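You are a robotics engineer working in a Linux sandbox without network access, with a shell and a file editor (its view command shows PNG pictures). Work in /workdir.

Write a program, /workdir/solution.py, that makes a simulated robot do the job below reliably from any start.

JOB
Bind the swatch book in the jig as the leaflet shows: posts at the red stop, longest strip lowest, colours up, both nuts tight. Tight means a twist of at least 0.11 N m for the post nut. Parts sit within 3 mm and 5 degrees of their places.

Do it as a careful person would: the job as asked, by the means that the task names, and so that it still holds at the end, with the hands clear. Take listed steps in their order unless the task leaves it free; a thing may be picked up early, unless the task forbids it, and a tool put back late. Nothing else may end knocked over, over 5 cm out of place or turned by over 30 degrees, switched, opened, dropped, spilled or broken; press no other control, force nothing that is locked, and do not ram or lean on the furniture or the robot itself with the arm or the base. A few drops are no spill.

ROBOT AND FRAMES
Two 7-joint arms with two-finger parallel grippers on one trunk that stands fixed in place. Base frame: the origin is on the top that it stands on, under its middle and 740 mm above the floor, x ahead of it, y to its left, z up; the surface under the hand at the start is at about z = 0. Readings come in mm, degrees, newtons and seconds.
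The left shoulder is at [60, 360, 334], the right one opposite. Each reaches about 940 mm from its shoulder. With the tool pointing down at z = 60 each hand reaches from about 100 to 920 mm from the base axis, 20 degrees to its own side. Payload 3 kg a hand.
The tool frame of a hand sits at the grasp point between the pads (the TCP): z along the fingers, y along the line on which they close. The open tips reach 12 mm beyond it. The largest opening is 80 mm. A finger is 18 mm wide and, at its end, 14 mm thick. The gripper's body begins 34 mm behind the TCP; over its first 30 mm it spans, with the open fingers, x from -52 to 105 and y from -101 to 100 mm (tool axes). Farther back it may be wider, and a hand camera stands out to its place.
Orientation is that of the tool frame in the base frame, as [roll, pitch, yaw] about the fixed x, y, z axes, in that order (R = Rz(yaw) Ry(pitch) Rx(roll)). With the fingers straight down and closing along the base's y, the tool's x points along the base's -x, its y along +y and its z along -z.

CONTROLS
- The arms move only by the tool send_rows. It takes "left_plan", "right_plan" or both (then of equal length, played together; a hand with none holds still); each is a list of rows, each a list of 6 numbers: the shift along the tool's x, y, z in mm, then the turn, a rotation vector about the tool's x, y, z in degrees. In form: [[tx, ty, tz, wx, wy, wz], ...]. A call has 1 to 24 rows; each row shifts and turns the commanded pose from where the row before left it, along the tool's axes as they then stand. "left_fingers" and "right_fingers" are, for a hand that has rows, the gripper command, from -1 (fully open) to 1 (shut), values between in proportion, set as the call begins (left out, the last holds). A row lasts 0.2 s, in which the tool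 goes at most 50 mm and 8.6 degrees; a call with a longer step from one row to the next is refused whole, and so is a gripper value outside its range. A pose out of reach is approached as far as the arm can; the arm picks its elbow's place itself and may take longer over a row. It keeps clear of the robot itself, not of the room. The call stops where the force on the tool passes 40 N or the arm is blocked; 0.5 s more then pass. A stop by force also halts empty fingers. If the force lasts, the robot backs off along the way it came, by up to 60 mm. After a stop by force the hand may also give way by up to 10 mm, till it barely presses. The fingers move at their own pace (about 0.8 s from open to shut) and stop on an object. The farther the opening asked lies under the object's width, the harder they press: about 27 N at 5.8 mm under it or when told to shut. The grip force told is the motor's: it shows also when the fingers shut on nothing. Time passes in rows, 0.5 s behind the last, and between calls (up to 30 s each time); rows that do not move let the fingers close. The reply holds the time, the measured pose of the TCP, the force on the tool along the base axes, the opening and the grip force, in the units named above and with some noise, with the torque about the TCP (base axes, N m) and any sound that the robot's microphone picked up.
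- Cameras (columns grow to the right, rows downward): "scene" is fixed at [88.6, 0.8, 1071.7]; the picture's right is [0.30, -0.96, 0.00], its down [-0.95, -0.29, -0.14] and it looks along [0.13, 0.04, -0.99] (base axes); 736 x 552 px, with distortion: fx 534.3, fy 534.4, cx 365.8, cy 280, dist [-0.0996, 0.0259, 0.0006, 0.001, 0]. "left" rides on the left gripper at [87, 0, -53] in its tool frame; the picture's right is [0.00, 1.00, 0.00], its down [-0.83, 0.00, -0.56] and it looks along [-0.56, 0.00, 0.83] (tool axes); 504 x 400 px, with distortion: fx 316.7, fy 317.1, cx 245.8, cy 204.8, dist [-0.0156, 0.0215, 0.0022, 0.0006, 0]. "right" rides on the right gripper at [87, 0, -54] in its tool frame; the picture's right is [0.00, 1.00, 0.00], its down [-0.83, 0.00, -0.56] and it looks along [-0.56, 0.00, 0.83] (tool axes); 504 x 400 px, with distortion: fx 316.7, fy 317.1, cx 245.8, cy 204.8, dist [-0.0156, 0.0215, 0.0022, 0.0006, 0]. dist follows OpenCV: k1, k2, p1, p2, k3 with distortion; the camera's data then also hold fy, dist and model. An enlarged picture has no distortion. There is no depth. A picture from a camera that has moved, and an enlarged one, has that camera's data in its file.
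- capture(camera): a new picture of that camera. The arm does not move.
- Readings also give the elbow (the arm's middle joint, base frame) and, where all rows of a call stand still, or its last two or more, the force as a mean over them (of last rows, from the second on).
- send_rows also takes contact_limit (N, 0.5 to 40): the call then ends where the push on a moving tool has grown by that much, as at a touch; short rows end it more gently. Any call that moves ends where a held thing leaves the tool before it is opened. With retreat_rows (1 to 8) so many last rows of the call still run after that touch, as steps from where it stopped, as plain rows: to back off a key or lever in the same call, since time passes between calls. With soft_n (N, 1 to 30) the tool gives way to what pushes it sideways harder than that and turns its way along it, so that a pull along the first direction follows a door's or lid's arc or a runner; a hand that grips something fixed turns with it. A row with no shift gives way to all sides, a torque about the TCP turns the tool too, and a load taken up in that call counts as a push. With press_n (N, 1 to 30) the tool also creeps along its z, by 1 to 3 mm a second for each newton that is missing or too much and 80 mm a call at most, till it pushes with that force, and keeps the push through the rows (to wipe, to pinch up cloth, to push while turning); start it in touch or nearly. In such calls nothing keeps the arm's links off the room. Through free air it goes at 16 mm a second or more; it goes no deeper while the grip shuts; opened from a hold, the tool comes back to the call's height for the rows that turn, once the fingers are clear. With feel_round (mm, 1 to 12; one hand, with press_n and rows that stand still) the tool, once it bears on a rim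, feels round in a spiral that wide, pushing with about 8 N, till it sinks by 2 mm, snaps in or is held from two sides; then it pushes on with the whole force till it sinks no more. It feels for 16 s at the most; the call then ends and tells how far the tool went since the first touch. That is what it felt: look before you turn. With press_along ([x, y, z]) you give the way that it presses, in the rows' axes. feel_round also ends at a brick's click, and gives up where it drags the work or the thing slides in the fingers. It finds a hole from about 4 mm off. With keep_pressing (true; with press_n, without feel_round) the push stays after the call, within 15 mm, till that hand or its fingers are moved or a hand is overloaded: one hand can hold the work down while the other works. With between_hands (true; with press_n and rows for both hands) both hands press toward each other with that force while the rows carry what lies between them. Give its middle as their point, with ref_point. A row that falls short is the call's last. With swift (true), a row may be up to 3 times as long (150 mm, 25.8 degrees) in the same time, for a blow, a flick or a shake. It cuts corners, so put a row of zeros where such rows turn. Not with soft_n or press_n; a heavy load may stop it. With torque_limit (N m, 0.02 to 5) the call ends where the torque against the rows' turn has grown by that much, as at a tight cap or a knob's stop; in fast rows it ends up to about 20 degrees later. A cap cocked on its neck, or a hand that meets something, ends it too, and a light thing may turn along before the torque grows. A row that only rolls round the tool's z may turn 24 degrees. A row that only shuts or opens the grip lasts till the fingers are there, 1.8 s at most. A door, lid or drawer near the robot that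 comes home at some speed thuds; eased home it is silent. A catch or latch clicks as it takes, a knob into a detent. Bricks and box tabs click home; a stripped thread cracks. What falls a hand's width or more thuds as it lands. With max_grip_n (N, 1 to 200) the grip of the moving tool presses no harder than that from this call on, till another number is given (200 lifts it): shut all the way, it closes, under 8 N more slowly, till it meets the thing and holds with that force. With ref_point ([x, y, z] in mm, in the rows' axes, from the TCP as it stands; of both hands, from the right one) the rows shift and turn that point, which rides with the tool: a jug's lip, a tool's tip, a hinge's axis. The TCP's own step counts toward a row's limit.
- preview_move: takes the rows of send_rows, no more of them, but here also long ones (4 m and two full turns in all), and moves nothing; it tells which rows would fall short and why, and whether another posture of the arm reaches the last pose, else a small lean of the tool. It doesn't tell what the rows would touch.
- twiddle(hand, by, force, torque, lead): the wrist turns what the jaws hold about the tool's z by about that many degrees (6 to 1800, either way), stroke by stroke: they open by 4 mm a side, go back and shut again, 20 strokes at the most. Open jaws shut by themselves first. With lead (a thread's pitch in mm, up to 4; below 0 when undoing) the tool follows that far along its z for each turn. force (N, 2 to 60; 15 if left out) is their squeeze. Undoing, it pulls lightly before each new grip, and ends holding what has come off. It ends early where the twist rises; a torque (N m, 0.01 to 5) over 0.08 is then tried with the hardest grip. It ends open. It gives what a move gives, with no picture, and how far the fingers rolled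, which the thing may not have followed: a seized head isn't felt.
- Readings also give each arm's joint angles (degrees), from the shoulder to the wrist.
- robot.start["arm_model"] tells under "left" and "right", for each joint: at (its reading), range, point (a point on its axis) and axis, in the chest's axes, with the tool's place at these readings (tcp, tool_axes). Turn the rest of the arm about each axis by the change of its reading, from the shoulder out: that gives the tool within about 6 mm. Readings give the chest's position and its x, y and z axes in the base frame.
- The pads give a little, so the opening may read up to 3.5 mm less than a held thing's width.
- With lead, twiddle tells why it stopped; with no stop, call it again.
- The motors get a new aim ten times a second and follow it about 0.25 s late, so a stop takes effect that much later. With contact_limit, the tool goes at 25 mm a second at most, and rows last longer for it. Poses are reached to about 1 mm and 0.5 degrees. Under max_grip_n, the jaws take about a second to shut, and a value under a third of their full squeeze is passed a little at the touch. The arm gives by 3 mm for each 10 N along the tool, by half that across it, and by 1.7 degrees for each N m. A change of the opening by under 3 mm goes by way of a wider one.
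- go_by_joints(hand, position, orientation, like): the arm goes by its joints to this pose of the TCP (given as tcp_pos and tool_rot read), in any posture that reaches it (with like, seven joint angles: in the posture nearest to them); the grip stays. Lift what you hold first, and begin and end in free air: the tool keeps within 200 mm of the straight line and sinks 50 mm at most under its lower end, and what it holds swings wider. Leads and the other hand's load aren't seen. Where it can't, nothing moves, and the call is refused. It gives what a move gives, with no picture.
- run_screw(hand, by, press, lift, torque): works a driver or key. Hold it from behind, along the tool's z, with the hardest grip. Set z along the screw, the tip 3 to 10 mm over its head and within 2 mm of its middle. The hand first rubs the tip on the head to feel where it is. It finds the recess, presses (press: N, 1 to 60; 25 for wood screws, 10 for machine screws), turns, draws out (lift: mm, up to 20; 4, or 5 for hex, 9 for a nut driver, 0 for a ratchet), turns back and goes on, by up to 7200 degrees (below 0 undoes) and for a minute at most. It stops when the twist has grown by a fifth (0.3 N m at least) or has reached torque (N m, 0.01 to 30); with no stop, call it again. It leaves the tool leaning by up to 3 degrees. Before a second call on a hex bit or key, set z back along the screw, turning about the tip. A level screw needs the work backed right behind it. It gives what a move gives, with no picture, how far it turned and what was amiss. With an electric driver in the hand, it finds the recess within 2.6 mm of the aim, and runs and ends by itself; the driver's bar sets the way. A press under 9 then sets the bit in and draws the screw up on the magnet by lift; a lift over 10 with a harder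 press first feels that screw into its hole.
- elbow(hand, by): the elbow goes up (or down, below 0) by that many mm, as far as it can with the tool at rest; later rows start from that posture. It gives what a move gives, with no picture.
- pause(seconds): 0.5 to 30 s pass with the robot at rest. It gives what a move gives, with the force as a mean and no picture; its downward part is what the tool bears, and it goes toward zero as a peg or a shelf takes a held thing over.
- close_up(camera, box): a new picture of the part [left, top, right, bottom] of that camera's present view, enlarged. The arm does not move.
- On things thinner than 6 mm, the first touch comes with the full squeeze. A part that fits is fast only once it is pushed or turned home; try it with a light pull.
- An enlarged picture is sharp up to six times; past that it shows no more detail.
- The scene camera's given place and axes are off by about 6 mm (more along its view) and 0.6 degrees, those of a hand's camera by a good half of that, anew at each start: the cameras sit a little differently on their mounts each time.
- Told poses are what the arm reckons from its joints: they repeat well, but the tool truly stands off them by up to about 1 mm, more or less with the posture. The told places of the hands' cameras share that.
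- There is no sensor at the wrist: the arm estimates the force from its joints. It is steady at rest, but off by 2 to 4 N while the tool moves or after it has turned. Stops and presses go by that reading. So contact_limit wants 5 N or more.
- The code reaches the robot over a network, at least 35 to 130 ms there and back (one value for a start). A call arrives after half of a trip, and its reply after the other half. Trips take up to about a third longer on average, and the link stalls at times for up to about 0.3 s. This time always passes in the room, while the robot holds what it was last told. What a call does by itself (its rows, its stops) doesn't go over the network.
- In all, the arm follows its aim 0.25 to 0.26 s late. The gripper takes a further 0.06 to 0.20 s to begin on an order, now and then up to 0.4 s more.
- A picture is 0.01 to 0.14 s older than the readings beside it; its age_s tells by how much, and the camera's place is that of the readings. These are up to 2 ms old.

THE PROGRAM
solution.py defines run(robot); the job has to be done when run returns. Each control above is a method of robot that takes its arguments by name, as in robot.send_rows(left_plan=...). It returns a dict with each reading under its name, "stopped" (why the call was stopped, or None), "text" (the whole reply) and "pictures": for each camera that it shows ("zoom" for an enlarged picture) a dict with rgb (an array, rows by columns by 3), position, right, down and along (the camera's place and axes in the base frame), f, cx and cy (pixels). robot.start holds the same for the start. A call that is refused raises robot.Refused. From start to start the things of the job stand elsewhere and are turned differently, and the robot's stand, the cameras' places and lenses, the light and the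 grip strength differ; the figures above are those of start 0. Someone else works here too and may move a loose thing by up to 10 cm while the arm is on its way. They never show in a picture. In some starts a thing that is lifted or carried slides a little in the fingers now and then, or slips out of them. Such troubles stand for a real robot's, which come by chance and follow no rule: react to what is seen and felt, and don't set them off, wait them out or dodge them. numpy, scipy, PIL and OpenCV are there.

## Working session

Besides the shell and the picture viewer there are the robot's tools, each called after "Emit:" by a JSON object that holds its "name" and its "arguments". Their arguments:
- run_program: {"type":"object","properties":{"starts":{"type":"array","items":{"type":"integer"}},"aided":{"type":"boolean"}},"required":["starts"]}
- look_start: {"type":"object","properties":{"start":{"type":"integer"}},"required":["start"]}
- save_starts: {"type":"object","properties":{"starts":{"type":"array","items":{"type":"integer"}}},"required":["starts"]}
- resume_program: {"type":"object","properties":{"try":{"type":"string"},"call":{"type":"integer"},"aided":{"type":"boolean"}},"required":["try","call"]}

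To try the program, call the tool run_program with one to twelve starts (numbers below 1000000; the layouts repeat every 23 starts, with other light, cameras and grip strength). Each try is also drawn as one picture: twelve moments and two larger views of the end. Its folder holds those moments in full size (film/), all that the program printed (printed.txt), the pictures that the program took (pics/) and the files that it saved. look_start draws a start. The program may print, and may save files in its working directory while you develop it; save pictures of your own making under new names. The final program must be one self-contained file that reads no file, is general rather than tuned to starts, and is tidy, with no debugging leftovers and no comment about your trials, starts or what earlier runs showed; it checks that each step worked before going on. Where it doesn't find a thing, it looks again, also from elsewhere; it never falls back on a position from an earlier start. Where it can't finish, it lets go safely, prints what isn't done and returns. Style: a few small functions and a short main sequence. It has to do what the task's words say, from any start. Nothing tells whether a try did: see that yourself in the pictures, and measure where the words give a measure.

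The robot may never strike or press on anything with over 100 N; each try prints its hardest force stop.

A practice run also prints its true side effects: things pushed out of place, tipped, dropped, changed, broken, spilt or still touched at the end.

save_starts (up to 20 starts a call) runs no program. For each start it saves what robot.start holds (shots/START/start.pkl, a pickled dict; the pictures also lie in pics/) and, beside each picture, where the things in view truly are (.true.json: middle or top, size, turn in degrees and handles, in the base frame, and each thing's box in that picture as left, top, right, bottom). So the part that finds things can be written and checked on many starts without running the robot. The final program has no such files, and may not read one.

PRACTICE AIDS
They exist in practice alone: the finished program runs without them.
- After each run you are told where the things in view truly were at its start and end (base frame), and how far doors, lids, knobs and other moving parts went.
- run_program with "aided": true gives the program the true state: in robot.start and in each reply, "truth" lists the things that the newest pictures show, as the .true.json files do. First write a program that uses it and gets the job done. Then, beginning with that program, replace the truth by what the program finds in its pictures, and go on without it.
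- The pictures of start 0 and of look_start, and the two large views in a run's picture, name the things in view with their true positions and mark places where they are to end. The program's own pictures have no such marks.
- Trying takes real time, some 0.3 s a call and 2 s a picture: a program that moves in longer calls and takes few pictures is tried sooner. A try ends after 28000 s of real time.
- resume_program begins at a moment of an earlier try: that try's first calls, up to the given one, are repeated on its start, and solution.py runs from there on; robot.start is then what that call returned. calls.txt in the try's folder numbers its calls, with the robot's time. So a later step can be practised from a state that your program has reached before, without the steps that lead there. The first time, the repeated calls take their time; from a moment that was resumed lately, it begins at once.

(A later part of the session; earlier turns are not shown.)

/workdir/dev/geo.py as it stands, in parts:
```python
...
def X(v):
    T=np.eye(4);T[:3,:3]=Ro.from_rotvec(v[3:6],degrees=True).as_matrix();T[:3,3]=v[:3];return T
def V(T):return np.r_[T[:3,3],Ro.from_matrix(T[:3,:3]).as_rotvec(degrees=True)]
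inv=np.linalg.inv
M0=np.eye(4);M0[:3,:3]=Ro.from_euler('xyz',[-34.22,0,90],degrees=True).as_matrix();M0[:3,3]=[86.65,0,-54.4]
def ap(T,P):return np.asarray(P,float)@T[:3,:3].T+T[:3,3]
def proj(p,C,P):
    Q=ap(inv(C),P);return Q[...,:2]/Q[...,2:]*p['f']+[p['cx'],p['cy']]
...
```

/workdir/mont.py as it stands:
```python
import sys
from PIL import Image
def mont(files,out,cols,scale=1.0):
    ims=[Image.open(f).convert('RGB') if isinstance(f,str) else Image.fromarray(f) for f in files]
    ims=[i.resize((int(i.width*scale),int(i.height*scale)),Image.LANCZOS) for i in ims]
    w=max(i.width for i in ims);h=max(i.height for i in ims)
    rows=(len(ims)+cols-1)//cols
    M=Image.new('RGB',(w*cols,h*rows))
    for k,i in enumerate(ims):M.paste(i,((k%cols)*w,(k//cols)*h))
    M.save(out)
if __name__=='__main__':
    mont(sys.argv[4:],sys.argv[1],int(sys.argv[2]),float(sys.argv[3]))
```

Emit:
{"name": "run_program", "arguments": {"starts": [0,24,2,3,6,9,10], "aided": true}}

```text
start 0: the program ran to its end; ended at 13 s after 14 calls; force stops 0; side effects: none; picture: runs/006_start0/film.png
truly, at the start (base frame, mm): back cover middle [192.0, 58.0, 24.0], turned -69.0 degrees; colour strip middle [309.0, -377.0, 13.0], turned 9.0 degrees; colour strip middle [243.0, 382.0, 13.0], turned -10.0 degrees; colour strip middle [270.0, 223.0, 14.0], turned 0.0 degrees; colour strip middle [270.0, 300.0, 14.0], turned 0.0 degrees; colour strip middle [270.0, -225.0, 14.0], turned 0.0 degrees; colour strip middle [270.0, -300.0, 14.0], turned 0.0 degrees; colour strip middle [271.0, 153.0, 14.0], turned -2.0 degrees; front cover middle [180.0, -129.0, 2.0], turned -28.0 degrees; post nut middle [372.0, -265.0, 12.0], turned 149.0 degrees; post nut middle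 [482.0, -248.0, 12.0], turned 140.0 degrees; green ink can middle [635.0, -330.0, 46.0], turned -87.0 degrees; orange ink can middle [645.0, -465.0, 46.0], turned -80.0 degrees; leaflet middle [603.0, 0.0, 133.0], turned -90.0 degrees; keeper bar middle [335.0, -510.0, 15.0], turned 0.0 degrees; thumb nut middle [400.0, -590.0, 13.0], turned -180.0 degrees
truly, at the end (base frame, mm): back cover middle [192.0, 58.0, 24.0], turned -69.0 degrees; colour strip middle [309.0, -377.0, 13.0], turned 9.0 degrees; colour strip middle [243.0, 382.0, 13.0], turned -10.0 degrees; colour strip middle [270.0, 223.0, 14.0], turned 0.0 degrees; colour strip middle [270.0, 300.0, 14.0], turned 0.0 degrees; colour strip middle [270.0, -225.0, 14.0], turned 0.0 degrees; colour strip middle [270.0, -300.0, 14.0], turned 0.0 degrees; colour strip middle [271.0, 153.0, 14.0], turned -2.0 degrees; front cover middle [180.0, -129.0, 2.0], turned -28.0 degrees; post nut middle [372.0, -265.0, 12.0], turned 149.0 degrees; post nut middle [482.0, -248.0, 12.0], turned 140.0 degrees; keeper bar middle [335.0, -510.0, 15.0], turned 0.0 degrees

start 24: the program ran to its end; ended at 12 s after 14 calls; force stops 0; side effects: none; picture: runs/006_start24/film.png
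truly, at the start (base frame, mm): back cover middle [428.0, 146.0, 25.0], turned -100.0 degrees; colour strip middle [308.0, -374.0, 13.0], turned 6.0 degrees; colour strip middle [281.0, 376.0, 14.0], turned -7.0 degrees; colour strip middle [235.0, 231.0, 12.0], turned 2.0 degrees; colour strip middle [270.0, 300.0, 14.0], turned 0.0 degrees; colour strip middle [270.0, -225.0, 14.0], turned 0.0 degrees; colour strip middle [270.0, -300.0, 14.0], turned 0.0 degrees; colour strip middle [259.0, 152.0, 14.0], turned 2.0 degrees; post nut middle [441.0, -178.0, 12.0], turned 110.0 degrees; post nut middle [426.0, -296.0, 12.0], turned 31.0 degrees; green ink can middle [635.0, -330.0, 46.0], turned -87.0 degrees; leaflet middle [606.0, -17.0, 133.0], turned -91.0 degrees; orange ink can middle [645.0, -465.0, 46.0], turned -80.0 degrees
truly, at the end (base frame, mm): back cover middle [428.0, 146.0, 25.0], turned -100.0 degrees; colour strip middle [308.0, -374.0, 13.0], turned 6.0 degrees; colour strip middle [281.0, 376.0, 14.0], turned -7.0 degrees; colour strip middle [235.0, 231.0, 12.0], turned 2.0 degrees; colour strip middle [270.0, 300.0, 14.0], turned 0.0 degrees; colour strip middle [270.0, -225.0, 14.0], turned 0.0 degrees; colour strip middle [270.0, -300.0, 14.0], turned 0.0 degrees; colour strip middle [259.0, 152.0, 14.0], turned 2.0 degrees; front cover middle [146.0, -68.0, 2.0], turned 29.0 degrees; post nut middle [441.0, -178.0, 12.0], turned 110.0 degrees; post nut middle [426.0, -296.0, 12.0], turned 31.0 degrees; keeper bar middle [335.0, -510.0, 15.0], turned 0.0 degrees

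start 2: the program ran to its end; ended at 11 s after 14 calls; force stops 0; side effects: none; picture: runs/006_start2/film.png
truly, at the start (base frame, mm): back cover middle [389.0, 272.0, 28.0], turned 143.0 degrees; colour strip middle [321.0, -82.0, 11.0], turned -6.0 degrees; colour strip middle [276.0, 697.0, 14.0], turned -5.0 degrees; colour strip middle [237.0, 526.0, 12.0], turned -2.0 degrees; colour strip middle [270.0, 600.0, 14.0], turned 0.0 degrees; colour strip middle [270.0, 75.0, 14.0], turned 0.0 degrees; colour strip middle [270.0, 0.0, 14.0], turned 0.0 degrees; colour strip middle [277.0, 450.0, 14.0], turned -1.0 degrees; front cover middle [270.0, 150.0, 14.0], turned 0.0 degrees; post nut middle [359.0, 142.0, 12.0], turned 147.0 degrees; post nut middle [473.0, 70.0, 12.0], turned 55.0 degrees; green ink can middle [635.0, -30.0, 46.0], turned -87.0 degrees; leaflet middle [604.0, 300.0, 133.0], turned -90.0 degrees; orange ink can middle [645.0, -165.0, 46.0], turned -80.0 degrees
truly, at the end (base frame, mm): back cover middle [389.0, 272.0, 28.0], turned 143.0 degrees; colour strip middle [321.0, -82.0, 11.0], turned -6.0 degrees; colour strip middle [276.0, 697.0, 14.0], turned -5.0 degrees; colour strip middle [237.0, 526.0, 12.0], turned -2.0 degrees; colour strip middle [270.0, 600.0, 14.0], turned 0.0 degrees; colour strip middle [270.0, 75.0, 14.0], turned 0.0 degrees; colour strip middle [270.0, 0.0, 14.0], turned 0.0 degrees; colour strip middle [277.0, 450.0, 14.0], turned -1.0 degrees; front cover middle [270.0, 150.0, 14.0], turned 0.0 degrees; post nut middle [359.0, 142.0, 12.0], turned 147.0 degrees; post nut middle [473.0, 70.0, 12.0], turned 55.0 degrees; thumb nut middle [400.0, -290.0, 13.0], turned 180.0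 degrees; keeper bar middle [335.0, -210.0, 15.0], turned 0.0 degrees; thumb nut middle [400.0, -358.0, 13.0], turned 180.0 degrees; leaflet middle [604.0, 300.0, 133.0], turned -90.0 degrees; glass ball middle [197.0, -283.0, 16.0], turned -90.0 degrees

start 3: the program ran to its end; ended at 11 s after 14 calls; force stops 0; side effects: none; picture: runs/006_start3/film.png
truly, at the start (base frame, mm): back cover middle [429.0, 599.0, 19.0], turned 88.0 degrees; colour strip middle [333.0, -13.0, 8.0], turned 19.0 degrees; colour strip middle [228.0, 805.0, 11.0], turned 8.0 degrees; colour strip middle [270.0, 625.0, 14.0], turned 0.0 degrees; colour strip middle [268.0, 711.0, 14.0], turned -1.0 degrees; colour strip middle [270.0, 175.0, 14.0], turned 0.0 degrees; colour strip middle [266.0, 109.0, 14.0], turned 0.0 degrees; colour strip middle [270.0, 550.0, 14.0], turned 0.0 degrees; front cover middle [383.0, 284.0, 2.0], turned 13.0 degrees; post nut middle [442.0, 203.0, 12.0], turned -119.0 degrees; post nut middle [369.0, 143.0, 12.0], turned -21.0 degrees; green ink can middle [635.0, 70.0, 46.0], turned -87.0 degrees; orange ink can middle [645.0, -65.0, 46.0], turned -80.0 degrees; thumb nut middle [400.0, -190.0, 13.0], turned 180.0 degrees; keeper bar middle [335.0, -110.0, 15.0], turned 0.0 degrees; leaflet middle [590.0, 363.0, 133.0], turned -88.0 degrees
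truly, at the end (base frame, mm): back cover middle [429.0, 599.0, 19.0], turned 88.0 degrees; colour strip middle [333.0, -13.0, 8.0], turned 19.0 degrees; colour strip middle [228.0, 805.0, 11.0], turned 8.0 degrees; colour strip middle [270.0, 625.0, 14.0], turned 0.0 degrees; colour strip middle [268.0, 711.0, 14.0], turned -1.0 degrees; colour strip middle [270.0, 175.0, 14.0], turned 0.0 degrees; colour strip middle [266.0, 109.0, 14.0], turned 0.0 degrees; colour strip middle [270.0, 550.0, 14.0], turned 0.0 degrees; front cover middle [383.0, 284.0, 2.0], turned 13.0 degrees; post nut middle [442.0, 203.0, 12.0], turned -119.0 degrees; post nut middle [369.0, 143.0, 12.0], turned -21.0 degrees; thumb nut middle [400.0, -258.0, 13.0], turned 180.0 degrees; thumb nut middle [400.0, -190.0, 13.0], turned 180.0 degrees; leaflet middle [590.0, 363.0, 133.0], turned -88.0 degrees; plastic ball middle [197.0, -267.0, 16.0], turned -90.0 degrees; steel ball middle [197.0, -225.0, 16.0], turned -90.0 degrees

start 6: the program ran to its end; ended at 11 s after 14 calls; force stops 0; side effects: none; picture: runs/006_start6/film.png
truly, at the start (base frame, mm): back cover middle [424.0, 259.0, 26.0], turned -86.0 degrees; colour strip middle [334.0, -102.0, 10.0], turned -10.0 degrees; colour strip middle [256.0, 678.0, 14.0], turned -1.0 degrees; colour strip middle [223.0, 531.0, 11.0], turned -1.0 degrees; colour strip middle [270.0, 600.0, 14.0], turned 0.0 degrees; colour strip middle [270.0, 75.0, 14.0], turned 0.0 degrees; colour strip middle [270.0, 0.0, 14.0], turned 0.0 degrees; colour strip middle [274.0, 458.0, 14.0], turned 3.0 degrees; front cover middle [243.0, 152.0, 13.0], turned 2.0 degrees; post nut middle [450.0, 120.0, 12.0], turned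 -175.0 degrees; post nut middle [377.0, 127.0, 12.0], turned -5.0 degrees; green ink can middle [635.0, -30.0, 46.0], turned -87.0 degrees; leaflet middle [591.0, 290.0, 133.0], turned -89.0 degrees; orange ink can middle [645.0, -165.0, 46.0], turned -80.0 degrees
truly, at the end (base frame, mm): back cover middle [424.0, 259.0, 26.0], turned -86.0 degrees; colour strip middle [334.0, -102.0, 10.0], turned -10.0 degrees; colour strip middle [256.0, 678.0, 14.0], turned -1.0 degrees; colour strip middle [223.0, 531.0, 11.0], turned -1.0 degrees; colour strip middle [270.0, 600.0, 14.0], turned 0.0 degrees; colour strip middle [270.0, 75.0, 14.0], turned 0.0 degrees; colour strip middle [270.0, 0.0, 14.0], turned 0.0 degrees; colour strip middle [274.0, 458.0, 14.0], turned 3.0 degrees; front cover middle [243.0, 152.0, 13.0], turned 2.0 degrees; post nut middle [450.0, 120.0, 12.0], turned -175.0 degrees; post nut middle [377.0, 127.0, 12.0], turned -5.0 degrees; thumb nut middle [400.0, -290.0, 13.0], turned 180.0 degrees; keeper bar middle [335.0, -210.0, 15.0], turned 0.0 degrees; thumb nut middle [400.0, -358.0, 13.0], turned 180.0 degrees; leaflet middle [591.0, 290.0, 133.0], turned -89.0 degrees; glass ball middle [197.0, -283.0, 16.0], turned -90.0 degrees

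start 9: the program ran to its end; ended at 13 s after 14 calls; force stops 0; side effects: none; picture: runs/006_start9/film.png
truly, at the start (base frame, mm): back cover middle [353.0, 261.0, 28.0], turned -60.0 degrees; colour strip middle [182.0, -58.0, 12.0], turned 11.0 degrees; colour strip middle [181.0, 736.0, 12.0], turned 3.0 degrees; colour strip middle [220.0, 575.0, 14.0], turned 0.0 degrees; colour strip middle [216.0, 644.0, 14.0], turned -2.0 degrees; colour strip middle [216.0, 131.0, 14.0], turned -2.0 degrees; colour strip middle [220.0, 50.0, 14.0], turned 0.0 degrees; colour strip middle [220.0, 500.0, 14.0], turned 0.0 degrees; front cover middle [83.0, 243.0, 2.0], turned 6.0 degrees; post nut middle [330.0, 130.0, 12.0], turned 137.0 degrees; green ink can middle [585.0, 20.0, 46.0], turned -87.0 degrees; orange ink can middle [595.0, -115.0, 46.0], turned -80.0 degrees; leaflet middle [562.0, 361.0, 133.0], turned -90.0 degrees
truly, at the end (base frame, mm): colour strip middle [182.0, -58.0, 12.0], turned 11.0 degrees; colour strip middle [181.0, 736.0, 12.0], turned 3.0 degrees; colour strip middle [220.0, 575.0, 14.0], turned 0.0 degrees; colour strip middle [216.0, 644.0, 14.0], turned -2.0 degrees; colour strip middle [220.0, 50.0, 14.0], turned 0.0 degrees; colour strip middle [220.0, 500.0, 14.0], turned 0.0 degrees; post nut middle [444.0, 117.0, 12.0], turned 131.0 degrees; thumb nut middle [350.0, -308.0, 13.0], turned -180.0 degrees; leaflet middle [562.0, 361.0, 133.0], turned -90.0 degrees; thumb nut middle [350.0, -240.0, 13.0], turned -180.0 degrees; leaflet middle [554.0, -440.0, 133.0], turned -90.0 degrees; keeper bar middle [285.0, -160.0, 15.0], turned 0.0 degrees; steel ball middle [147.0, -275.0, 16.0], turned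 -90.0 degrees; plastic ball middle [147.0, -317.0, 16.0], turned -90.0 degrees; glass ball middle [147.0, -233.0, 16.0], turned -90.0 degrees

start 10: the program ran to its end; ended at 11 s after 14 calls; force stops 0; side effects: none; picture: runs/006_start10/film.png
truly, at the start (base frame, mm): back cover middle [377.0, 216.0, 26.0], turned 110.0 degrees; colour strip middle [280.0, -309.0, 12.0], turned 13.0 degrees; colour strip middle [215.0, 515.0, 9.0], turned 2.0 degrees; colour strip middle [270.0, 325.0, 14.0], turned 0.0 degrees; colour strip middle [268.0, 406.0, 14.0], turned 2.0 degrees; colour strip middle [270.0, -125.0, 14.0], turned 0.0 degrees; colour strip middle [270.0, -200.0, 14.0], turned 0.0 degrees; colour strip middle [270.0, 250.0, 14.0], turned 0.0 degrees; front cover middle [276.0, -51.0, 14.0], turned -3.0 degrees; post nut middle [475.0, -154.0, 12.0], turned -64.0 degrees; post nut middle [417.0, -246.0, 12.0], turned -36.0 degrees; green ink can middle [635.0, -230.0, 46.0], turned -87.0 degrees; leaflet middle [583.0, 198.0, 133.0], turned -96.0 degrees
truly, at the end (base frame, mm): back cover middle [377.0, 216.0, 26.0], turned 110.0 degrees; colour strip middle [280.0, -309.0, 12.0], turned 13.0 degrees; colour strip middle [215.0, 515.0, 9.0], turned 2.0 degrees; colour strip middle [270.0, 325.0, 14.0], turned 0.0 degrees; colour strip middle [268.0, 406.0, 14.0], turned 2.0 degrees; colour strip middle [270.0, -125.0, 14.0], turned 0.0 degrees; colour strip middle [270.0, -200.0, 14.0], turned 0.0 degrees; colour strip middle [270.0, 250.0, 14.0], turned 0.0 degrees; front cover middle [276.0, -51.0, 14.0], turned -3.0 degrees; post nut middle [475.0, -154.0, 12.0], turned -64.0 degrees; post nut middle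 [417.0, -246.0, 12.0], turned -36.0 degrees; keeper bar middle [335.0, -410.0, 15.0], turned 0.0 degrees; leaflet middle [583.0, 198.0, 133.0], turned -96.0 degrees; thumb nut middle [400.0, -490.0, 13.0], turned 180.0 degrees
```

```bash
cd /workdir; ls runs; cat runs/006_start0/o.txt
```

```text
002_start0
003_start0
004_start0
005_start0
006_start0
006_start10
006_start2
006_start24
006_start3
006_start6
006_start9
('left', [339.3, 640.2, 400.1], [-50.8, -16.0, 12.6, 124.1, -13.1, 92.8, -37.6], None, 5.0)
('right', [339.7, 20.4, 400.3], [60.4, -4.4, -14.4, 112.4, 17.8, 90.9, 43.3], None, 7.4)
('right', [340.1, -290.6, 400.1], [23.3, -31.4, -10.8, 136.5, 1.4, 100.5, 15.4], None, 9.5)
('left', [340.2, 330.4, 400.0], [11.9, -32.0, -6.1, 137.1, 0.1, 101.3, 7.4], None, 12.1)
```

```bash
cd /workdir; python3 - <<'E'
import pickle
from mont import mont
ims=[]
for s in (24,3,6,9,10):
    L=pickle.load(open(f'runs/006_start{s}/log.pkl','rb'))
    ims+=[L[i]['pic']['rgb'] for i in (2,1,3,0)]
mont(ims,'/tmp/a.png',4,.8)
E
```

```text
(no output)
```

View /tmp/a.png

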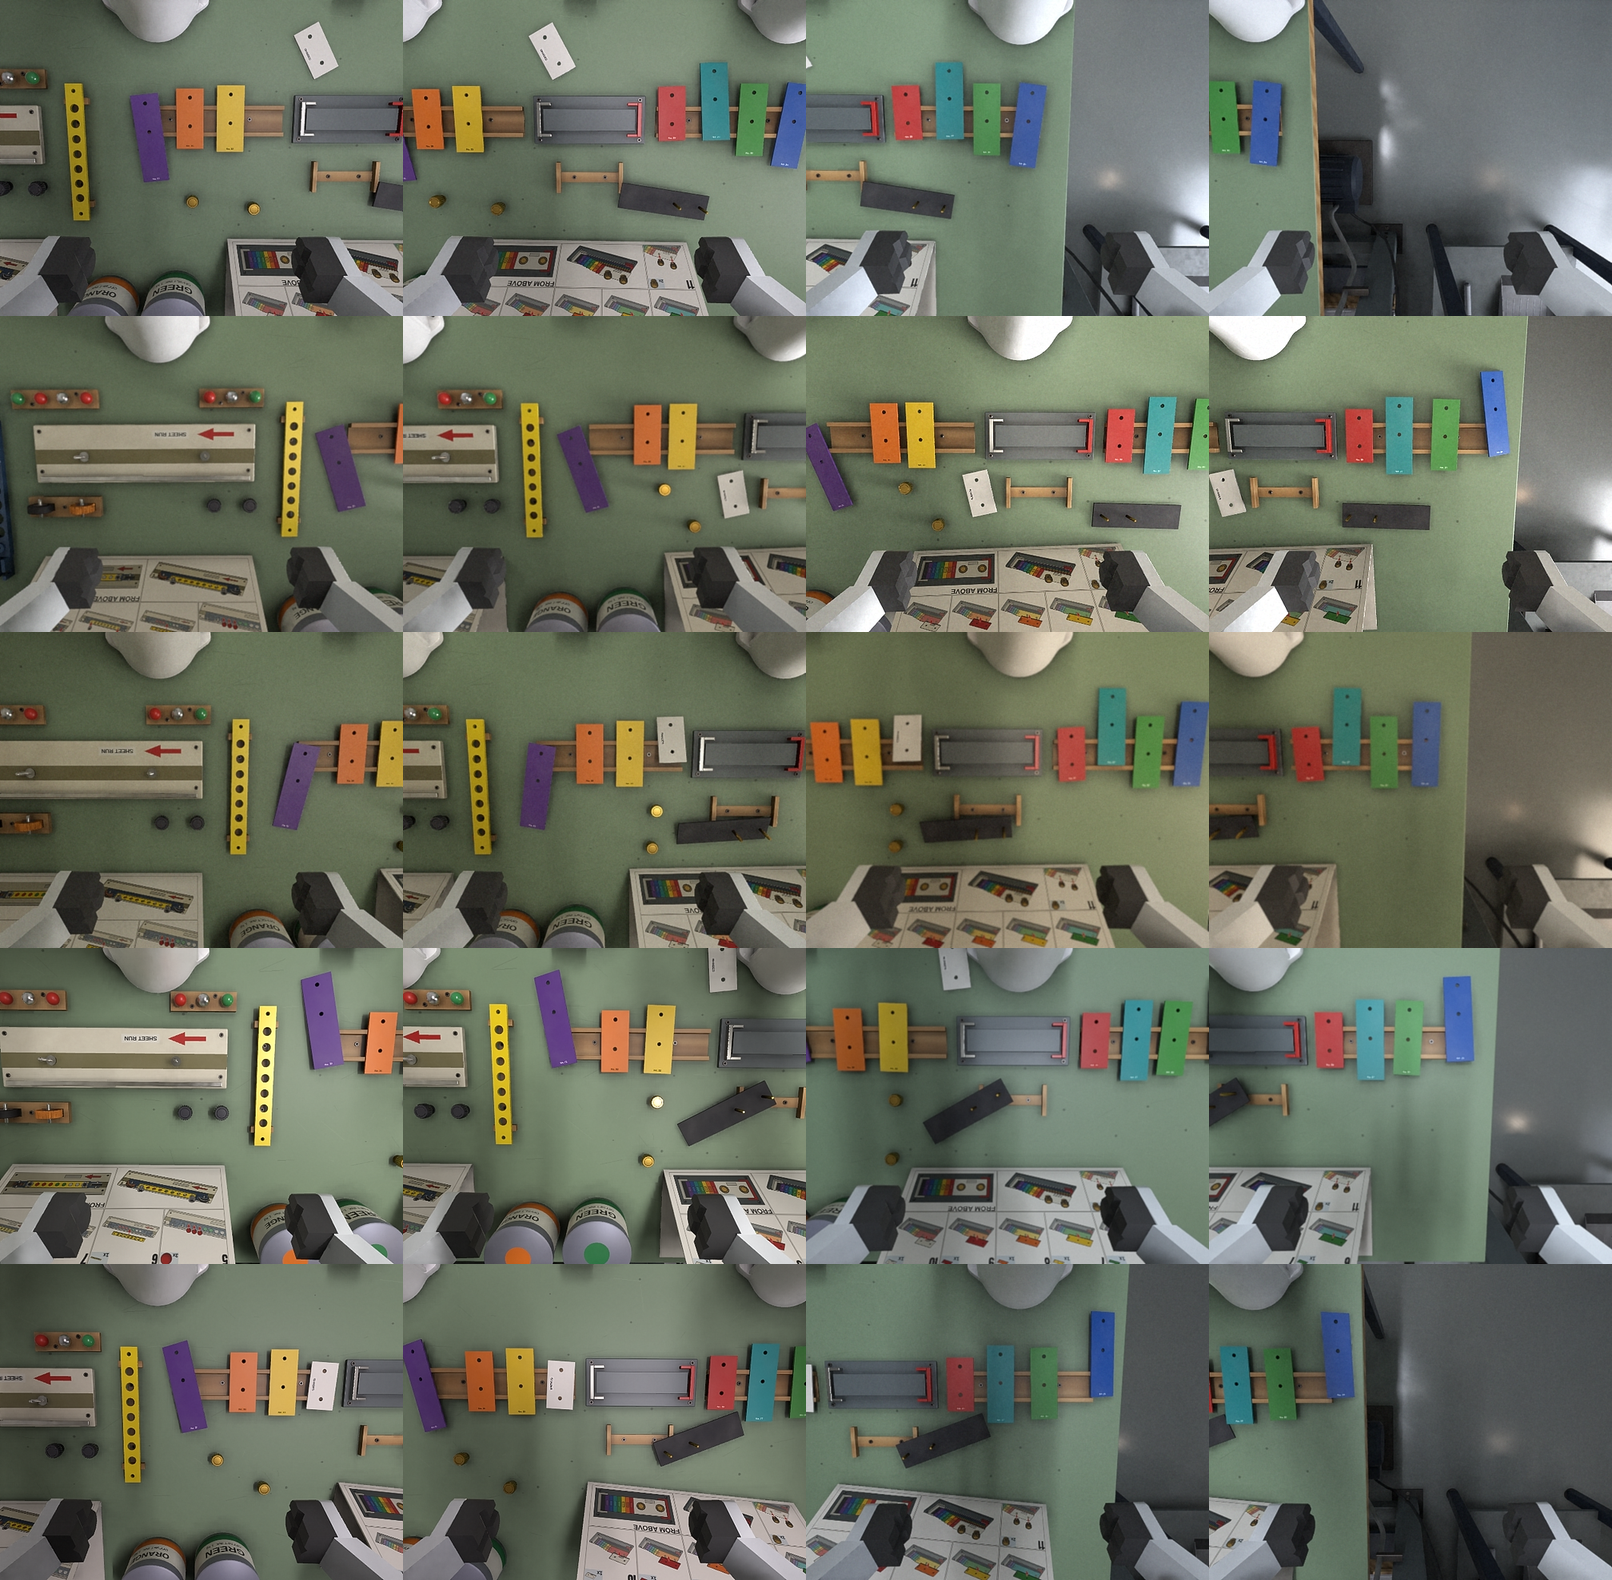

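```bash
cd /workdir/dev; cat > col.py <<'E'
from geo import *
import json,glob
S={}
for f in glob.glob('../runs/006_*'):
    s=int(f.split('start')[1]);L=pickle.load(open(f+'/log.pkl','rb'))[:4]
    th=json.load(open(f'../shots/{s%23}/pics/000_scene.true.json'))['things']
    g=[t for t in th if t['size'][0]==132][0]['centre'];x0=round(g[0]/10)*10;y0=round((g[1]-300)/50)*50
    for l in L:
        p=l['pic'];im=cv2.GaussianBlur(p['rgb'].astype(np.float32),(0,0),1);hsv=cv2.cvtColor(im,cv2.COLOR_RGB2HSV)
        m=(hsv[...,0]>62)&(hsv[...,0]<160)&(hsv[...,1]>.12)&(hsv[...,1]<.45);t0=np.median(im[m],0)
        S.setdefault('raw table',[]).append(cv2.cvtColor(t0[None,None],cv2.COLOR_RGB2HSV)[0])
        im=(im/t0*[.82,1,.76]).astype(np.float32);hsv=cv2.cvtColor(im,cv2.COLOR_RGB2HSV)
        S.setdefault('table',[]).append(hsv[m][::500])
        it=[(t['name'][:6]+str(t['size'][0]),t['centre'][:2]+[min(t['centre'][2],12)],t['yaw'],t['size'][0]*.3,t['size'][1]*.25) for t in th if t['name'] in('back cover','colour strip','front cover','post nut')]
        it+=[('bed',[x0,y0,16],90,60,10),('wood',[x0,y0+262,5],0,15,2),('stop',[x0,y0+92,18],0,15,.1)]
        for n,c,yaw,a,b in it:
            P=ap(X([*c,0,0,yaw]),[(u*a,v*b,0) for u in np.linspace(-1,1,5) for v in(-1,1)]);uv=proj(p,l['pose']@M0,P).round().astype(int)
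            if (uv>0).all() and (uv<[503,280]).all():S.setdefault(n,[]).append(hsv[uv[:,1],uv[:,0]])
for n,v in S.items():
    v=np.vstack(v);v[:,0]=(v[:,0]+30)%360-30
    print(n.ljust(12),*[np.percentile(v[:,i],[2,10,50,90,98]).round(2 if i else 0) for i in range(3)])
E
python3 col.py
```

```text
raw table    [ 74.  84. 100. 125. 128.] [0.15 0.16 0.2  0.24 0.29] [ 97.29 103.17 117.27 140.46 146.53]
table        [ 93. 101. 105. 107. 115.] [0.18 0.21 0.24 0.26 0.3 ] [0.51 0.7  0.99 1.19 1.26]
colour154.0  [216. 217. 218. 219. 219.] [0.45 0.52 0.57 0.62 0.69] [0.92 0.94 1.16 1.36 1.47]
colour143.0  [172. 173. 175. 176. 176.] [0.47 0.49 0.56 0.61 0.65] [0.77 0.98 1.12 1.22 1.31]
colour132.0  [114. 115. 117. 118. 120.] [0.37 0.38 0.47 0.53 0.54] [0.91 0.95 1.1  1.23 1.26]
colour99.0   [3. 3. 4. 4. 5.] [0.5  0.54 0.61 0.67 0.69] [1.03 1.25 1.37 1.47 1.52]
wood         [ 35.  36.  38. 142. 175.] [0.2  0.29 0.38 0.46 0.58] [0.53 0.62 0.84 1.04 1.08]
stop         [ 3.  3.  4.  7. 14.] [0.23 0.3  0.66 0.71 0.76] [0.65 0.88 1.19 1.58 1.6 ]
back c176.0  [ 74.  95. 131. 157. 171.] [0.03 0.04 0.05 0.07 0.14] [0.27 0.3  0.44 0.51 0.67]
colour165.0  [262. 263. 266. 270. 270.] [0.31 0.36 0.45 0.49 0.49] [0.7  0.76 0.92 1.08 1.15]
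colour121.0  [50. 51. 51. 52. 53.] [0.59 0.6  0.69 0.79 0.81] [1.21 1.33 1.64 1.77 1.8 ]
colour110.0  [24. 25. 26. 27. 27.] [0.59 0.61 0.7  0.8  0.82] [1.22 1.36 1.61 1.71 1.77]
front 88.0   [78. 81. 86. 93. 95.] [0.08 0.09 0.1  0.11 0.12] [1.16 1.25 1.61 1.84 1.88]
post n24.0   [44. 45. 49. 74. 91.] [0.2  0.29 0.63 0.71 0.75] [0.38 0.47 0.83 1.76 2.09]
bed          [130. 139. 146. 152. 155.] [0.08 0.08 0.1  0.12 0.13] [0.53 0.67 0.91 1.11 1.23]
```

```bash
mkdir -p /workdir/src; cd /workdir/src; cat > a_head.py <<'E'
"""Binds the swatch book: back cover into the jig, strips and front cover onto its posts, two nuts.

Lengths are in mm, angles in degrees; a pose is a 4 x 4 matrix in the base frame. The frame of a
plate sits in the middle of its top face, x pointing to the end with the holes. The jig's frame
sits on the table, x pointing to the red stop. A nut's frame sits in the middle of its foot.
"""
from collections import namedtuple

import cv2
import numpy as np
from scipy.ndimage import gaussian_filter1d
from scipy.spatial.transform import Rotation

Plate = namedtuple("Plate", "name paint length")
PLATES = [Plate("back cover", "black", 176), Plate("purple strip", "purple", 165),
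          Plate("blue strip", "blue", 154), Plate("teal strip", "teal", 143),
          Plate("green strip", "green", 132), Plate("yellow strip", "yellow", 121),
          Plate("orange strip", "orange", 110), Plate("red strip", "red", 99),
          Plate("front cover", "white", 88)]
BACK = PLATES[0]
WIDTH, THICK = 50.0, 3.0
HOLES, HOLE_RADIUS = (16.0, 68.0), 3.5          # measured from the end of a plate
POST_HEIGHT = 34.0                              # above the back cover
BED_HEIGHT, STOP_HEIGHT = 16.0, 19.4
NUT_PROFILE = ((8.5, 0), (8.5, 4), (11.7, 11), (11.7, 21.5), (10.5, 23))    # radius, height

FINGER_TIP, FINGER_WIDTH, FINGER_THICK = 12.0, 17.6, 14.1
# Edges of the finger at +y as its camera sees them, y counted from the face of the pad.
FINGER_EDGES = (((6.4, 9, 11.55), (6.4, 1, 11.55)), ((8.8, 14.15, -4), (8.8, 14.1, 7)),
                ((-8.8, 0, 0), (-8.8, 0, -5.2)), ((-8.8, 1, -5.67), (-8.8, 7, -5.67)),
                ((9, 22.9, -17), (9, 16, -7)), ((-9, 8.42, -7), (-9, 13.53, -17)))

TABLE_RGB = np.array([0.87, 1.0, 0.81])
# Ranges of hue, saturation and brightness (that of the table nearby is 1).
PAINTS = {"table": ((65, 150), (0.10, 0.31), (0, 9)), "red": ((-20, 12), (0.35, 1), (0.3, 9)),
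          "orange": ((13, 30), (0.5, 1), (0.8, 9)), "yellow": ((38, 62), (0.45, 1), (0.9, 9)),
          "green": ((95, 140), (0.31, 1), (0.6, 9)), "teal": ((160, 198), (0.3, 1), (0.4, 9)),
          "blue": ((205, 245), (0.3, 1), (0.4, 9)), "purple": ((250, 300), (0.22, 1), (0.3, 9)),
          "brass": ((25, 62), (0.38, 1), (0, 9)), "wood": ((18, 45), (0.25, 0.62), (0.3, 9)),
          "black": ((-40, 320), (0, 0.2), (0, 0.62)), "grey": ((-40, 320), (0, 0.12), (0.5, 1.3)),
          "white": ((-40, 320), (0, 0.13), (1.15, 9))}


class Unfinished(Exception):
    """A step could not be done."""


# ---------------------------------------------------------------- geometry

def shift(x=0.0, y=0.0, z=0.0):
    pose = np.eye(4)
    pose[:3, 3] = x, y, z
    return pose


def turn(x=0.0, y=0.0, z=0.0):
    pose = np.eye(4)
    pose[:3, :3] = Rotation.from_rotvec([x, y, z], degrees=True).as_matrix()
    return pose


def inverse(pose):
    return np.linalg.inv(pose)


def apply(pose, points):
    return np.asarray(points, float) @ pose[:3, :3].T + pose[:3, 3]


def between(first, second):
    """Shift and rotation vector that lead from one pose to another, in the axes of the first."""
    step = inverse(first) @ second
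    return np.r_[step[:3, 3], Rotation.from_matrix(step[:3, :3]).as_rotvec(degrees=True)]


def heading(pose):
    return np.degrees(np.arctan2(-pose[0, 1], pose[1, 1]))


def tilt(pose):
    return np.degrees(np.arccos(min(1.0, abs(pose[2, 2]))))


def level(pose, z=None):
    return shift(pose[0, 3], pose[1, 3], pose[2, 3] if z is None else z) @ turn(z=heading(pose))


def wrap(angle, middle=0.0):
    return (angle - middle + 180) % 360 - 180 + middle


def grid(xs, ys, zs=(0.0,)):
    return np.stack(np.meshgrid(xs, ys, zs, indexing="ij"), -1).reshape(-1, 3).astype(float)


DOWN = turn(y=180)

E
cat > b_vision.py <<'E'

# ---------------------------------------------------------------- pictures

class View:
    """An undistorted picture, the pose of its camera, and which of its pixels the fingers hide."""

    def __init__(self, picture, camera, balance, fingers=()):
        self.rgb = picture["rgb"].astype(np.float32) * np.float32(balance)
        self.focal, self.centre = picture["f"], np.array([picture["cx"], picture["cy"]])
        self.camera = camera
        self.smooth = cv2.GaussianBlur(self.rgb, (0, 0), 0.8)
        self.clear = np.ones(self.rgb.shape[:2], np.float32)
        for corners in fingers:
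            cv2.fillConvexPoly(self.clear, cv2.convexHull(np.int32(self.project(corners))), 0)
        self.clear = cv2.erode(self.clear, np.ones((5, 5)), borderValue=0)
        self.hsv = cv2.cvtColor(self.smooth, cv2.COLOR_RGB2HSV)
        self.hsv[..., 0] = wrap(self.hsv[..., 0], 140)
        self.hsv[..., 2] /= 255
        self.hsv[..., 2] /= self.table_light()

    def table_light(self):
        """The brightness of the table round each pixel."""
        table, value = self.paint("table"), self.hsv[..., 2]
        mean = ((table * value).sum() + 0.5) / (table.sum() + 1)
        spread = [cv2.blur(cv2.blur(image, (61, 61)), (61, 61)) for image in (table * value, table)]
        return (spread[0] + 0.02 * mean) / (spread[1] + 0.02)

    def paint(self, name):
        low, high = np.array(PAINTS[name], np.float32).T
        return cv2.inRange(self.hsv, low, high) / np.float32(255) * self.clear

    def project(self, points):
        local = apply(inverse(self.camera), points)
        return local[..., :2] / np.maximum(local[..., 2:], 1) * self.focal + self.centre

    def shows(self, image, points):
        """The values of an image of this view at points of the room; 0 outside it."""
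        return sample(image, self.project(points))


def sample(image, pixels):
    pixels = np.clip(pixels, -1e4, 1e4).astype(np.float32)
    if pixels.ndim == 2:
        return sample(image, pixels[None])[0]
    return cv2.remap(image, pixels[..., 0], pixels[..., 1], cv2.INTER_LINEAR)


def white_balance(picture):
    """Gains that give the table its own colour."""
    rgb = cv2.GaussianBlur(picture["rgb"].astype(np.float32), (0, 0), 1.5)
    table = cv2.inRange(cv2.cvtColor(rgb, cv2.COLOR_RGB2HSV), (58, 0.11, 40), (170, 0.45, 245)) > 0
    if table.mean() < 0.05:
        return np.ones(3)
    colour = np.median(rgb[table], axis=0)
    return TABLE_RGB * colour[1] / colour


# ---------------------------------------------------------------- outlines
# An outline is a function of the eye's place in the thing's frame. It gives groups of edge points
# (point, tangent, height of the side face in sight below it), each group with its paint.

def line(start, end, count):
    start, end = np.array(start, float), np.array(end, float)
    steps = (np.arange(count)[:, None] + 1) / (count + 1)
    tangent = (end - start) / np.linalg.norm(end - start)
    return np.c_[start + steps * (end - start), np.tile(tangent, (count, 1)), np.zeros(count)]


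def with_sides(edges, eye, height):
    outward = np.cross(edges[:, 3:6], (0, 0, 1))
    edges[:, 6] = height * (((eye - edges[:, :3]) * outward).sum(1) > 0)
    return edges


def polygon(corners, z, spacing):
    sides = zip(corners, corners[1:] + corners[:1])
    return np.vstack([line((*a, z), (*b, z), max(1, int(np.hypot(*np.subtract(a, b)) / spacing)))
                      for a, b in sides])


def rectangle(length, width, z, spacing):
    x, y = length / 2, width / 2
    return polygon([(-x, -y), (x, -y), (x, y), (-x, y)], z, spacing)


def ring(x, z, radius, count):
    angle = np.linspace(0, -2 * np.pi, count, endpoint=False)
    cos, sin, zero = np.cos(angle), np.sin(angle), np.zeros(count)
    return np.c_[x + radius * cos, radius * sin, z + zero, sin, -cos, zero, zero]


def silhouette(profile, x, eye, count):
    """Edge points round an upright turned part."""
    points = np.vstack([ring(x, z, radius, 48)[:, :3] for radius, z in profile])
    ahead = points.mean(0) - eye
    right = np.cross(ahead, (0.01, 0.02, 1))
    axes = np.array([right, np.cross(ahead, right), ahead])
    seen = (points - eye) @ (axes.T / np.linalg.norm(axes, axis=1))
    flat = seen[:, :2] / seen[:, 2:]
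    hull = cv2.convexHull(np.float32(1000 * flat), clockwise=True, returnPoints=False).ravel()
    hull = np.r_[hull, hull[0]]
    run = np.r_[0, np.cumsum(np.linalg.norm(np.diff(flat[hull], axis=0), axis=1))]
    at = np.linspace(0, run[-1], count, endpoint=False)
    here, onward = (np.stack([np.interp(s, run, axis) for axis in points[hull].T], 1)
                    for s in (at, at + run[-1] / 300))
    tangent = (onward - here) / np.linalg.norm(onward - here, axis=1, keepdims=True)
    return np.c_[here, tangent, np.zeros(count)]


def hole_places(plate):
    return [plate.length / 2 - distance for distance in HOLES]


def posts_outline(covered):
    profile = ((3, covered), (3, POST_HEIGHT - 5), (1.7, POST_HEIGHT))
    return lambda eye: [(silhouette(profile, x, eye, 30), "brass") for x in hole_places(BACK)]


def plate_outline(plate):
    def outline(eye):
        rim = with_sides(rectangle(plate.length, WIDTH, 0, 3), eye, THICK)
        if plate is BACK:
            return [(rim, plate.paint)] + posts_outline(0)(eye)
        holes = [with_sides(ring(x, 0, HOLE_RADIUS, 16), eye, THICK) for x in hole_places(plate)]
        return [(edges, plate.paint) for edges in [rim] + holes]
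    return outline


def jig_outline(eye):
    half = [(95.8, 30.85), (70.1, 30.85), (70.1, 25.85), (88.8, 25.85)]
    red = polygon(half + [(x, -y) for x, y in reversed(half)], STOP_HEIGHT, 2.5)
    grey = red * (-1, -1, 1, -1, -1, 1, 1)
    return [(with_sides(rectangle(209.6, 90, 6.8, 8), eye, 7), None),
            (with_sides(rectangle(169.6, 39.6, BED_HEIGHT, 8), eye, 9), None),
            (with_sides(red, eye, 12), "red"), (with_sides(grey, eye, 12), None)]


def nut_outline(eye):
    return [(silhouette(NUT_PROFILE, 0, eye, 60), "brass")]


def fingers_outline(opening):
    right = np.vstack([line(start, end, 10) for start, end in FINGER_EDGES])
    right[:, 1] += opening / 2
    return lambda eye: [(right, None), (right * (1, -1, 1, -1, 1, -1, 1), None)]


def finger_blocks(tool, opening):
    """The corners of the tip and of the shank of either finger."""
    tip = grid((-9, 9), (0, 14.5), (-6, 12))
    shank = np.r_[grid((-10, 10), (7, 15.5), [-5]), grid((-11, 11), (22, 36), [-34])]
    return [apply(tool, (block + (0, opening / 2, 0)) * (1, side, 1))
            for block in (tip, shank) for side in (1, -1)]


# ---------------------------------------------------------------- fitting outlines to pictures

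Fit = namedtuple("Fit", "pose quality")


def find_edges(view, pose, edges, inside, reach):
    """Seeks each edge point's edge across the outline: gives pixel, normal and whether found."""
    points = apply(pose, edges[:, :3])
    pixels = view.project(points)
    along = view.project(points + 0.05 * edges[:, 3:6] @ pose[:3, :3].T) - pixels
    normal = along[:, ::-1] * (-1, 1) / (np.linalg.norm(along, axis=1, keepdims=True) + 1e-9)
    steps = np.arange(-np.ceil(reach) - 1, np.ceil(reach) + 1.1, 0.5)
    track = pixels[:, None] + steps[:, None] * normal[:, None]
    slope = gaussian_filter1d(np.sqrt(sample(view.smooth, track) + 10), 1.0, axis=1, order=1)
    slope = np.linalg.norm(slope, axis=2)
    before, at, after = slope[:, :-2], slope[:, 1:-1], slope[:, 2:]
    track, steps = track[:, 1:-1], steps[1:-1]
    score = np.sqrt(at) * (at >= before) * (at > after) * (at > 0.06) * (sample(view.clear, track) > 0.9)
    score *= 1 - 0.4 * (steps / steps[-1]) ** 2
    if inside is not None:
        score *= 0.3 + sample(inside, track - 2 * normal[:, None]) * (
            1 - 0.5 * sample(inside, track + 2 * normal[:, None]))
    best = np.arange(len(edges)), score.argmax(1)
    peak = (before - after)[best] / np.minimum((before - 2 * at + after)[best], -1e-9) / 4
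    return track[best] + np.clip(peak, -0.25, 0.25)[:, None] * normal, normal, score[best] > 0


def misses(view, pose, edges, targets, normal):
    """By how many pixels each point misses its edge, and how that changes with the pose."""
    upper, lower = edges[:, :3], edges[:, :3] - edges[:, 6:] * (0, 0, 1)
    miss = [((view.project(apply(pose, points)) - targets) * normal).sum(1) for points in (upper, lower)]
    is_lower = abs(miss[1]) < abs(miss[0])
    points, miss = np.where(is_lower[:, None], lower, upper), np.where(is_lower, miss[1], miss[0])
    nudges = [axis + 0 * points for axis in np.eye(3)]
    nudges += [np.radians(np.cross(axis, points)) for axis in np.eye(3)]
    moved = ((view.project(apply(pose, points + 0.01 * np.array(nudges))) - targets) * normal).sum(2)
    return miss, np.c_[(moved - miss).T / 0.01, np.ones(len(miss))]


def fit_outline(view, outline, guess, doubt, reach):
    """Moves an outline from a guess onto the picture's edges.

    doubt is how far each of the six coordinates may be off, reach how far off (mm) an edge is
    sought. A seventh unknown takes up the swelling of the outline by blur. The quality is the
    share of the points in sight that end on an edge, as a mean over the groups of the outline.
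    """
    scale = view.focal / np.linalg.norm(guess[:3, 3] - view.camera[:3, 3])
    finest = max(2.0, 0.6 * scale)
    stiffness = np.diag(np.r_[doubt, 0.4] ** -2.0)
    pose, swelling, paints = guess, 0.0, {None: None}
    for span in np.r_[np.geomspace(max(reach * scale, finest), finest, 5), finest]:
        groups = outline(apply(inverse(pose), view.camera[:3, 3]))
        paints.update({paint: view.paint(paint) for _, paint in groups if paint not in paints})
        finds = [find_edges(view, pose, edges, paints[paint], span) for edges, paint in groups]
        targets, normal, found = (np.concatenate(part) for part in zip(*finds))
        edges = np.vstack([edges for edges, _ in groups])
        for tolerance in span * np.array([0.6, 0.3, 0.2]):
            miss, slopes = misses(view, pose, edges, targets - swelling * normal, normal)
            weight = found * np.where(edges[:, 6] > 0, 0.3, 1) / (1 + (miss / tolerance) ** 2) ** 2
            weighted = slopes.T * weight * (2 / span) ** 2
            pull = stiffness @ np.r_[between(guess, pose), swelling]
            step = -np.linalg.solve(weighted @ slopes + stiffness, weighted @ miss + pull)
            pose, swelling = pose @ shift(*step[:3]) @ turn(*step[3:6]), swelling + step[6]
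    in_sight = view.shows(view.clear, apply(pose, edges[:, :3])) > 0.9
    hit = found & in_sight & (abs(miss) < 0.4 * finest)
    cuts = np.cumsum([len(edges) for edges, _ in groups])[:-1]
    shares = [hits.sum() / seen.sum() for hits, seen in zip(np.split(hit, cuts), np.split(in_sight, cuts))
              if seen.mean() > 0.3]
    return Fit(pose, np.mean(shares) if shares else 0.0)


def best_fit(view, outline, guesses, doubt, reach):
    fits = [fit_outline(view, outline, guess, doubt, reach) for guess in guesses]
    return max(fits, key=lambda fit: fit.quality, default=Fit(None, 0.0))


# ---------------------------------------------------------------- finding things

CELL = 2.5
MAP_X, MAP_Y = np.arange(-60, 620, CELL), np.arange(-700, 1000, CELL)


def from_above(view, image, z):
    """An image of the view, laid onto the level plane at a height."""
    return view.shows(image, grid(MAP_X, MAP_Y, [z]).reshape(len(MAP_X), len(MAP_Y), 3))


def match(layers, z, angles, count, least):
    """The best level poses of a pattern: layers are pairs of a map and a weight function of x, y."""
    cells = np.argwhere(sum(image for image, _ in layers) > 0.5)
    if len(cells) == 0:
        return []
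    low, high = cells.min(0), cells.max(0) + 1
    x, y = np.mgrid[-50:51, -50:51] * CELL
    scores = []
    for angle in np.radians(angles):
        along, across = x * np.cos(angle) + y * np.sin(angle), y * np.cos(angle) - x * np.sin(angle)
        scores.append(sum(cv2.filter2D(image[low[0]:high[0], low[1]:high[1]], -1,
                                       np.float32(weights(along, across)), borderType=cv2.BORDER_CONSTANT)
                          for image, weights in layers))
    best, turned, poses = np.max(scores, 0), np.argmax(scores, 0), []
    while len(poses) < count and best.max() > least:
        i, j = np.unravel_index(best.argmax(), best.shape)
        poses.append(shift(MAP_X[low[0] + i], MAP_Y[low[1] + j], z) @ turn(z=angles[turned[i, j]]))
        best[max(i - 8, 0):i + 9, max(j - 8, 0):j + 9] = 0
    return poses


def patch(length, width, rim=8):
    """Weights that ask for a filled rectangle with an empty rim."""
    def weights(x, y):
        beyond = np.maximum(abs(x) - length / 2, abs(y) - width / 2)
        inner, outer = beyond < 0, (beyond > 2) & (beyond < 2 + rim)
        return inner / inner.sum() - outer / outer.sum()
    return weights


def painted(view, plate, pose):
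    """The share of the plate's face in sight that has its paint."""
    face = apply(pose, grid(np.linspace(-0.45, 0.45, 16) * plate.length, (-18, -9, 9, 18)))
    return view.shows(view.paint(plate.paint), face).sum() / max(view.shows(view.clear, face).sum(), 16)


def find_plate(view, plate):
    layers = [(from_above(view, view.paint(plate.paint), 10), patch(plate.length, WIDTH))]
    guesses = [pose @ turn(z=end) for pose in match(layers, 10, np.arange(0, 180, 6), 3, 0.45)
               for end in (0, 180)]
    fit = best_fit(view, plate_outline(plate), guesses, (8, 8, 6, 10, 6, 6), 8)
    sound = fit.quality > 0.45 and -6 < fit.pose[2, 3] < 70 and painted(view, plate, fit.pose) > 0.6
    return fit if sound else None


def find_jig(view):
    def stop(x, y):
        inner = (x > 70) & (x < 97) & (abs(y) < 32) & ((x > 88) | (abs(y) > 25))
        outer = (x > 50) & (x < 82) & (abs(y) < 20)
        return inner / inner.sum() - outer / outer.sum()
    dull = np.maximum(view.paint("grey"), view.paint("black"))
    layers = [(from_above(view, view.paint("red"), 15), stop), (from_above(view, dull, 7), patch(210, 90))]
    guesses = [level(pose, 0) for pose in match(layers, 0, np.arange(0, 360, 3), 1, 0.9)]
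    fit = best_fit(view, jig_outline, guesses, (5, 5, 0.5, 0.1, 0.1, 3), 4)
    return fit if fit.quality > 0.35 else None


def find_nuts(view):
    layers = [(from_above(view, view.paint("brass"), 14), patch(20, 20, 14))]
    fits = [fit_outline(view, nut_outline, level(pose, 0), (5, 5, 0.5, 0.1, 0.1, 0.1), 5)
            for pose in match(layers, 0, [0], 6, 0.5)]
    return [fit for fit in fits if fit.quality > 0.5]

E
cd ../dev; cat > t1.py <<'E'
import pickle,glob,json,time,sys
exec(open('../src/a_head.py').read()+open('../src/b_vision.py').read())
from geo import M0,V
sys.path.insert(0,'..');from mont import mont
def overlay(view,items,s=1):
    im=cv2.resize(np.clip(view.rgb,0,255).astype(np.uint8),None,fx=s,fy=s,interpolation=cv2.INTER_CUBIC)
    for o,pose in items:
        for e,_ in o(apply(inverse(pose),view.camera[:3,3])):
            for u in view.project(apply(pose,e[:,:3])):cv2.circle(im,tuple(np.round(((u+.5)*s-.5)*16).astype(int).tolist()),8,(0,255,255),-1,cv2.LINE_AA,4)
    return im
if __name__=='__main__':
 for f in sorted(glob.glob('../runs/006_*')):
    s=int(f.split('start')[1]);L=pickle.load(open(f+'/log.pkl','rb'));print(s)
    for h in('left','right'):
        for l in L[:4]:
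            if l['hand']!=h:continue
            v=View(l['pic'],M0,np.ones(3));t=time.time()
            gs=[shift(*(M0[:3,:3]@p)) for p in grid((-4,0,4),(-4,0,4))]
            ft=best_fit(v,fingers_outline(l['width']),gs,(4,4,4,.3,.3,.3),3)
            print('  ',h,V(ft.pose),round(ft.quality,2),round(time.time()-t,2))
E
python3 t1.py
```

```text
0
   left [ 0.08 -1.19  3.31  0.16  0.04 -0.13] 0.98 0.11
   left [ 0.04 -1.24  3.29  0.24  0.05 -0.17] 0.88 0.1
   right [ 0.37 -0.98  4.48  0.17 -0.01 -0.04] 0.86 0.1
   right [ 1.98 -1.83  3.26  0.09 -0.04 -0.01] 0.49 0.12
10
   left [-0.61  1.27 -0.88  0.18 -0.02 -0.1 ] 0.84 0.15
   left [-0.7   1.19 -0.78  0.19  0.01 -0.18] 0.82 0.16
   right [ 0.82 -2.62 -0.39 -0.05  0.05  0.05] 0.92 0.16
   right [ 0.65 -2.6  -0.29 -0.13  0.07  0.09] 0.89 0.16
2
   left [-1.32 -1.61  2.14  0.03  0.03 -0.08] 0.79 0.15
   left [-1.51 -1.71  2.36  0.04  0.01 -0.05] 0.85 0.15
   right [-3.35 -0.93  0.21  0.21  0.06 -0.07] 0.88 0.15
   right [-3.34 -0.92  0.31  0.19  0.02 -0.06] 0.85 0.15
24
   left [ 2.12  1.21  0.7  -0.14  0.08  0.07] 0.9 0.15
   left [ 2.13  1.2   0.59 -0.16  0.04  0.03] 0.84 0.15
   right [-0.28  1.03 -0.93 -0.14 -0.07  0.14] 0.49 0.15
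   right [-0.24  1.05 -0.94 -0.17 -0.05  0.15] 0.52 0.14
3
   left [ 0.6   3.61  0.11  0.06 -0.03 -0.1 ] 0.55 0.15
   left [-2.01  2.11  2.07  0.04  0.01 -0.04] 0.83 0.15
   right [-0.05 -1.02  2.64  0.08  0.03 -0.04] 0.83 0.15
   right [ 0.06 -1.01  2.48  0.01 -0.01  0.02] 0.77 0.14
6
   left [ 2.31 -1.04 -0.26  0.02  0.08 -0.03] 0.77 0.15
   left [ 2.35 -1.03 -0.52  0.08  0.   -0.06] 0.79 0.16
   right [-1.14  0.28 -0.75 -0.07  0.06  0.02] 0.86 0.15
   right [-1.16  0.33 -0.65 -0.15  0.05  0.09] 0.8 0.15
9
   left [ 2.9  -0.13 -3.   -0.18  0.01  0.08] 0.83 0.16
   left [ 2.85 -0.21 -2.92 -0.05  0.11  0.  ] 0.88 0.14
   right [-0.05 -3.98 -4.13 -0.22  0.09  0.11] 0.86 0.14
   right [-0.08 -4.   -4.13 -0.22  0.11  0.12] 0.98 0.14
```

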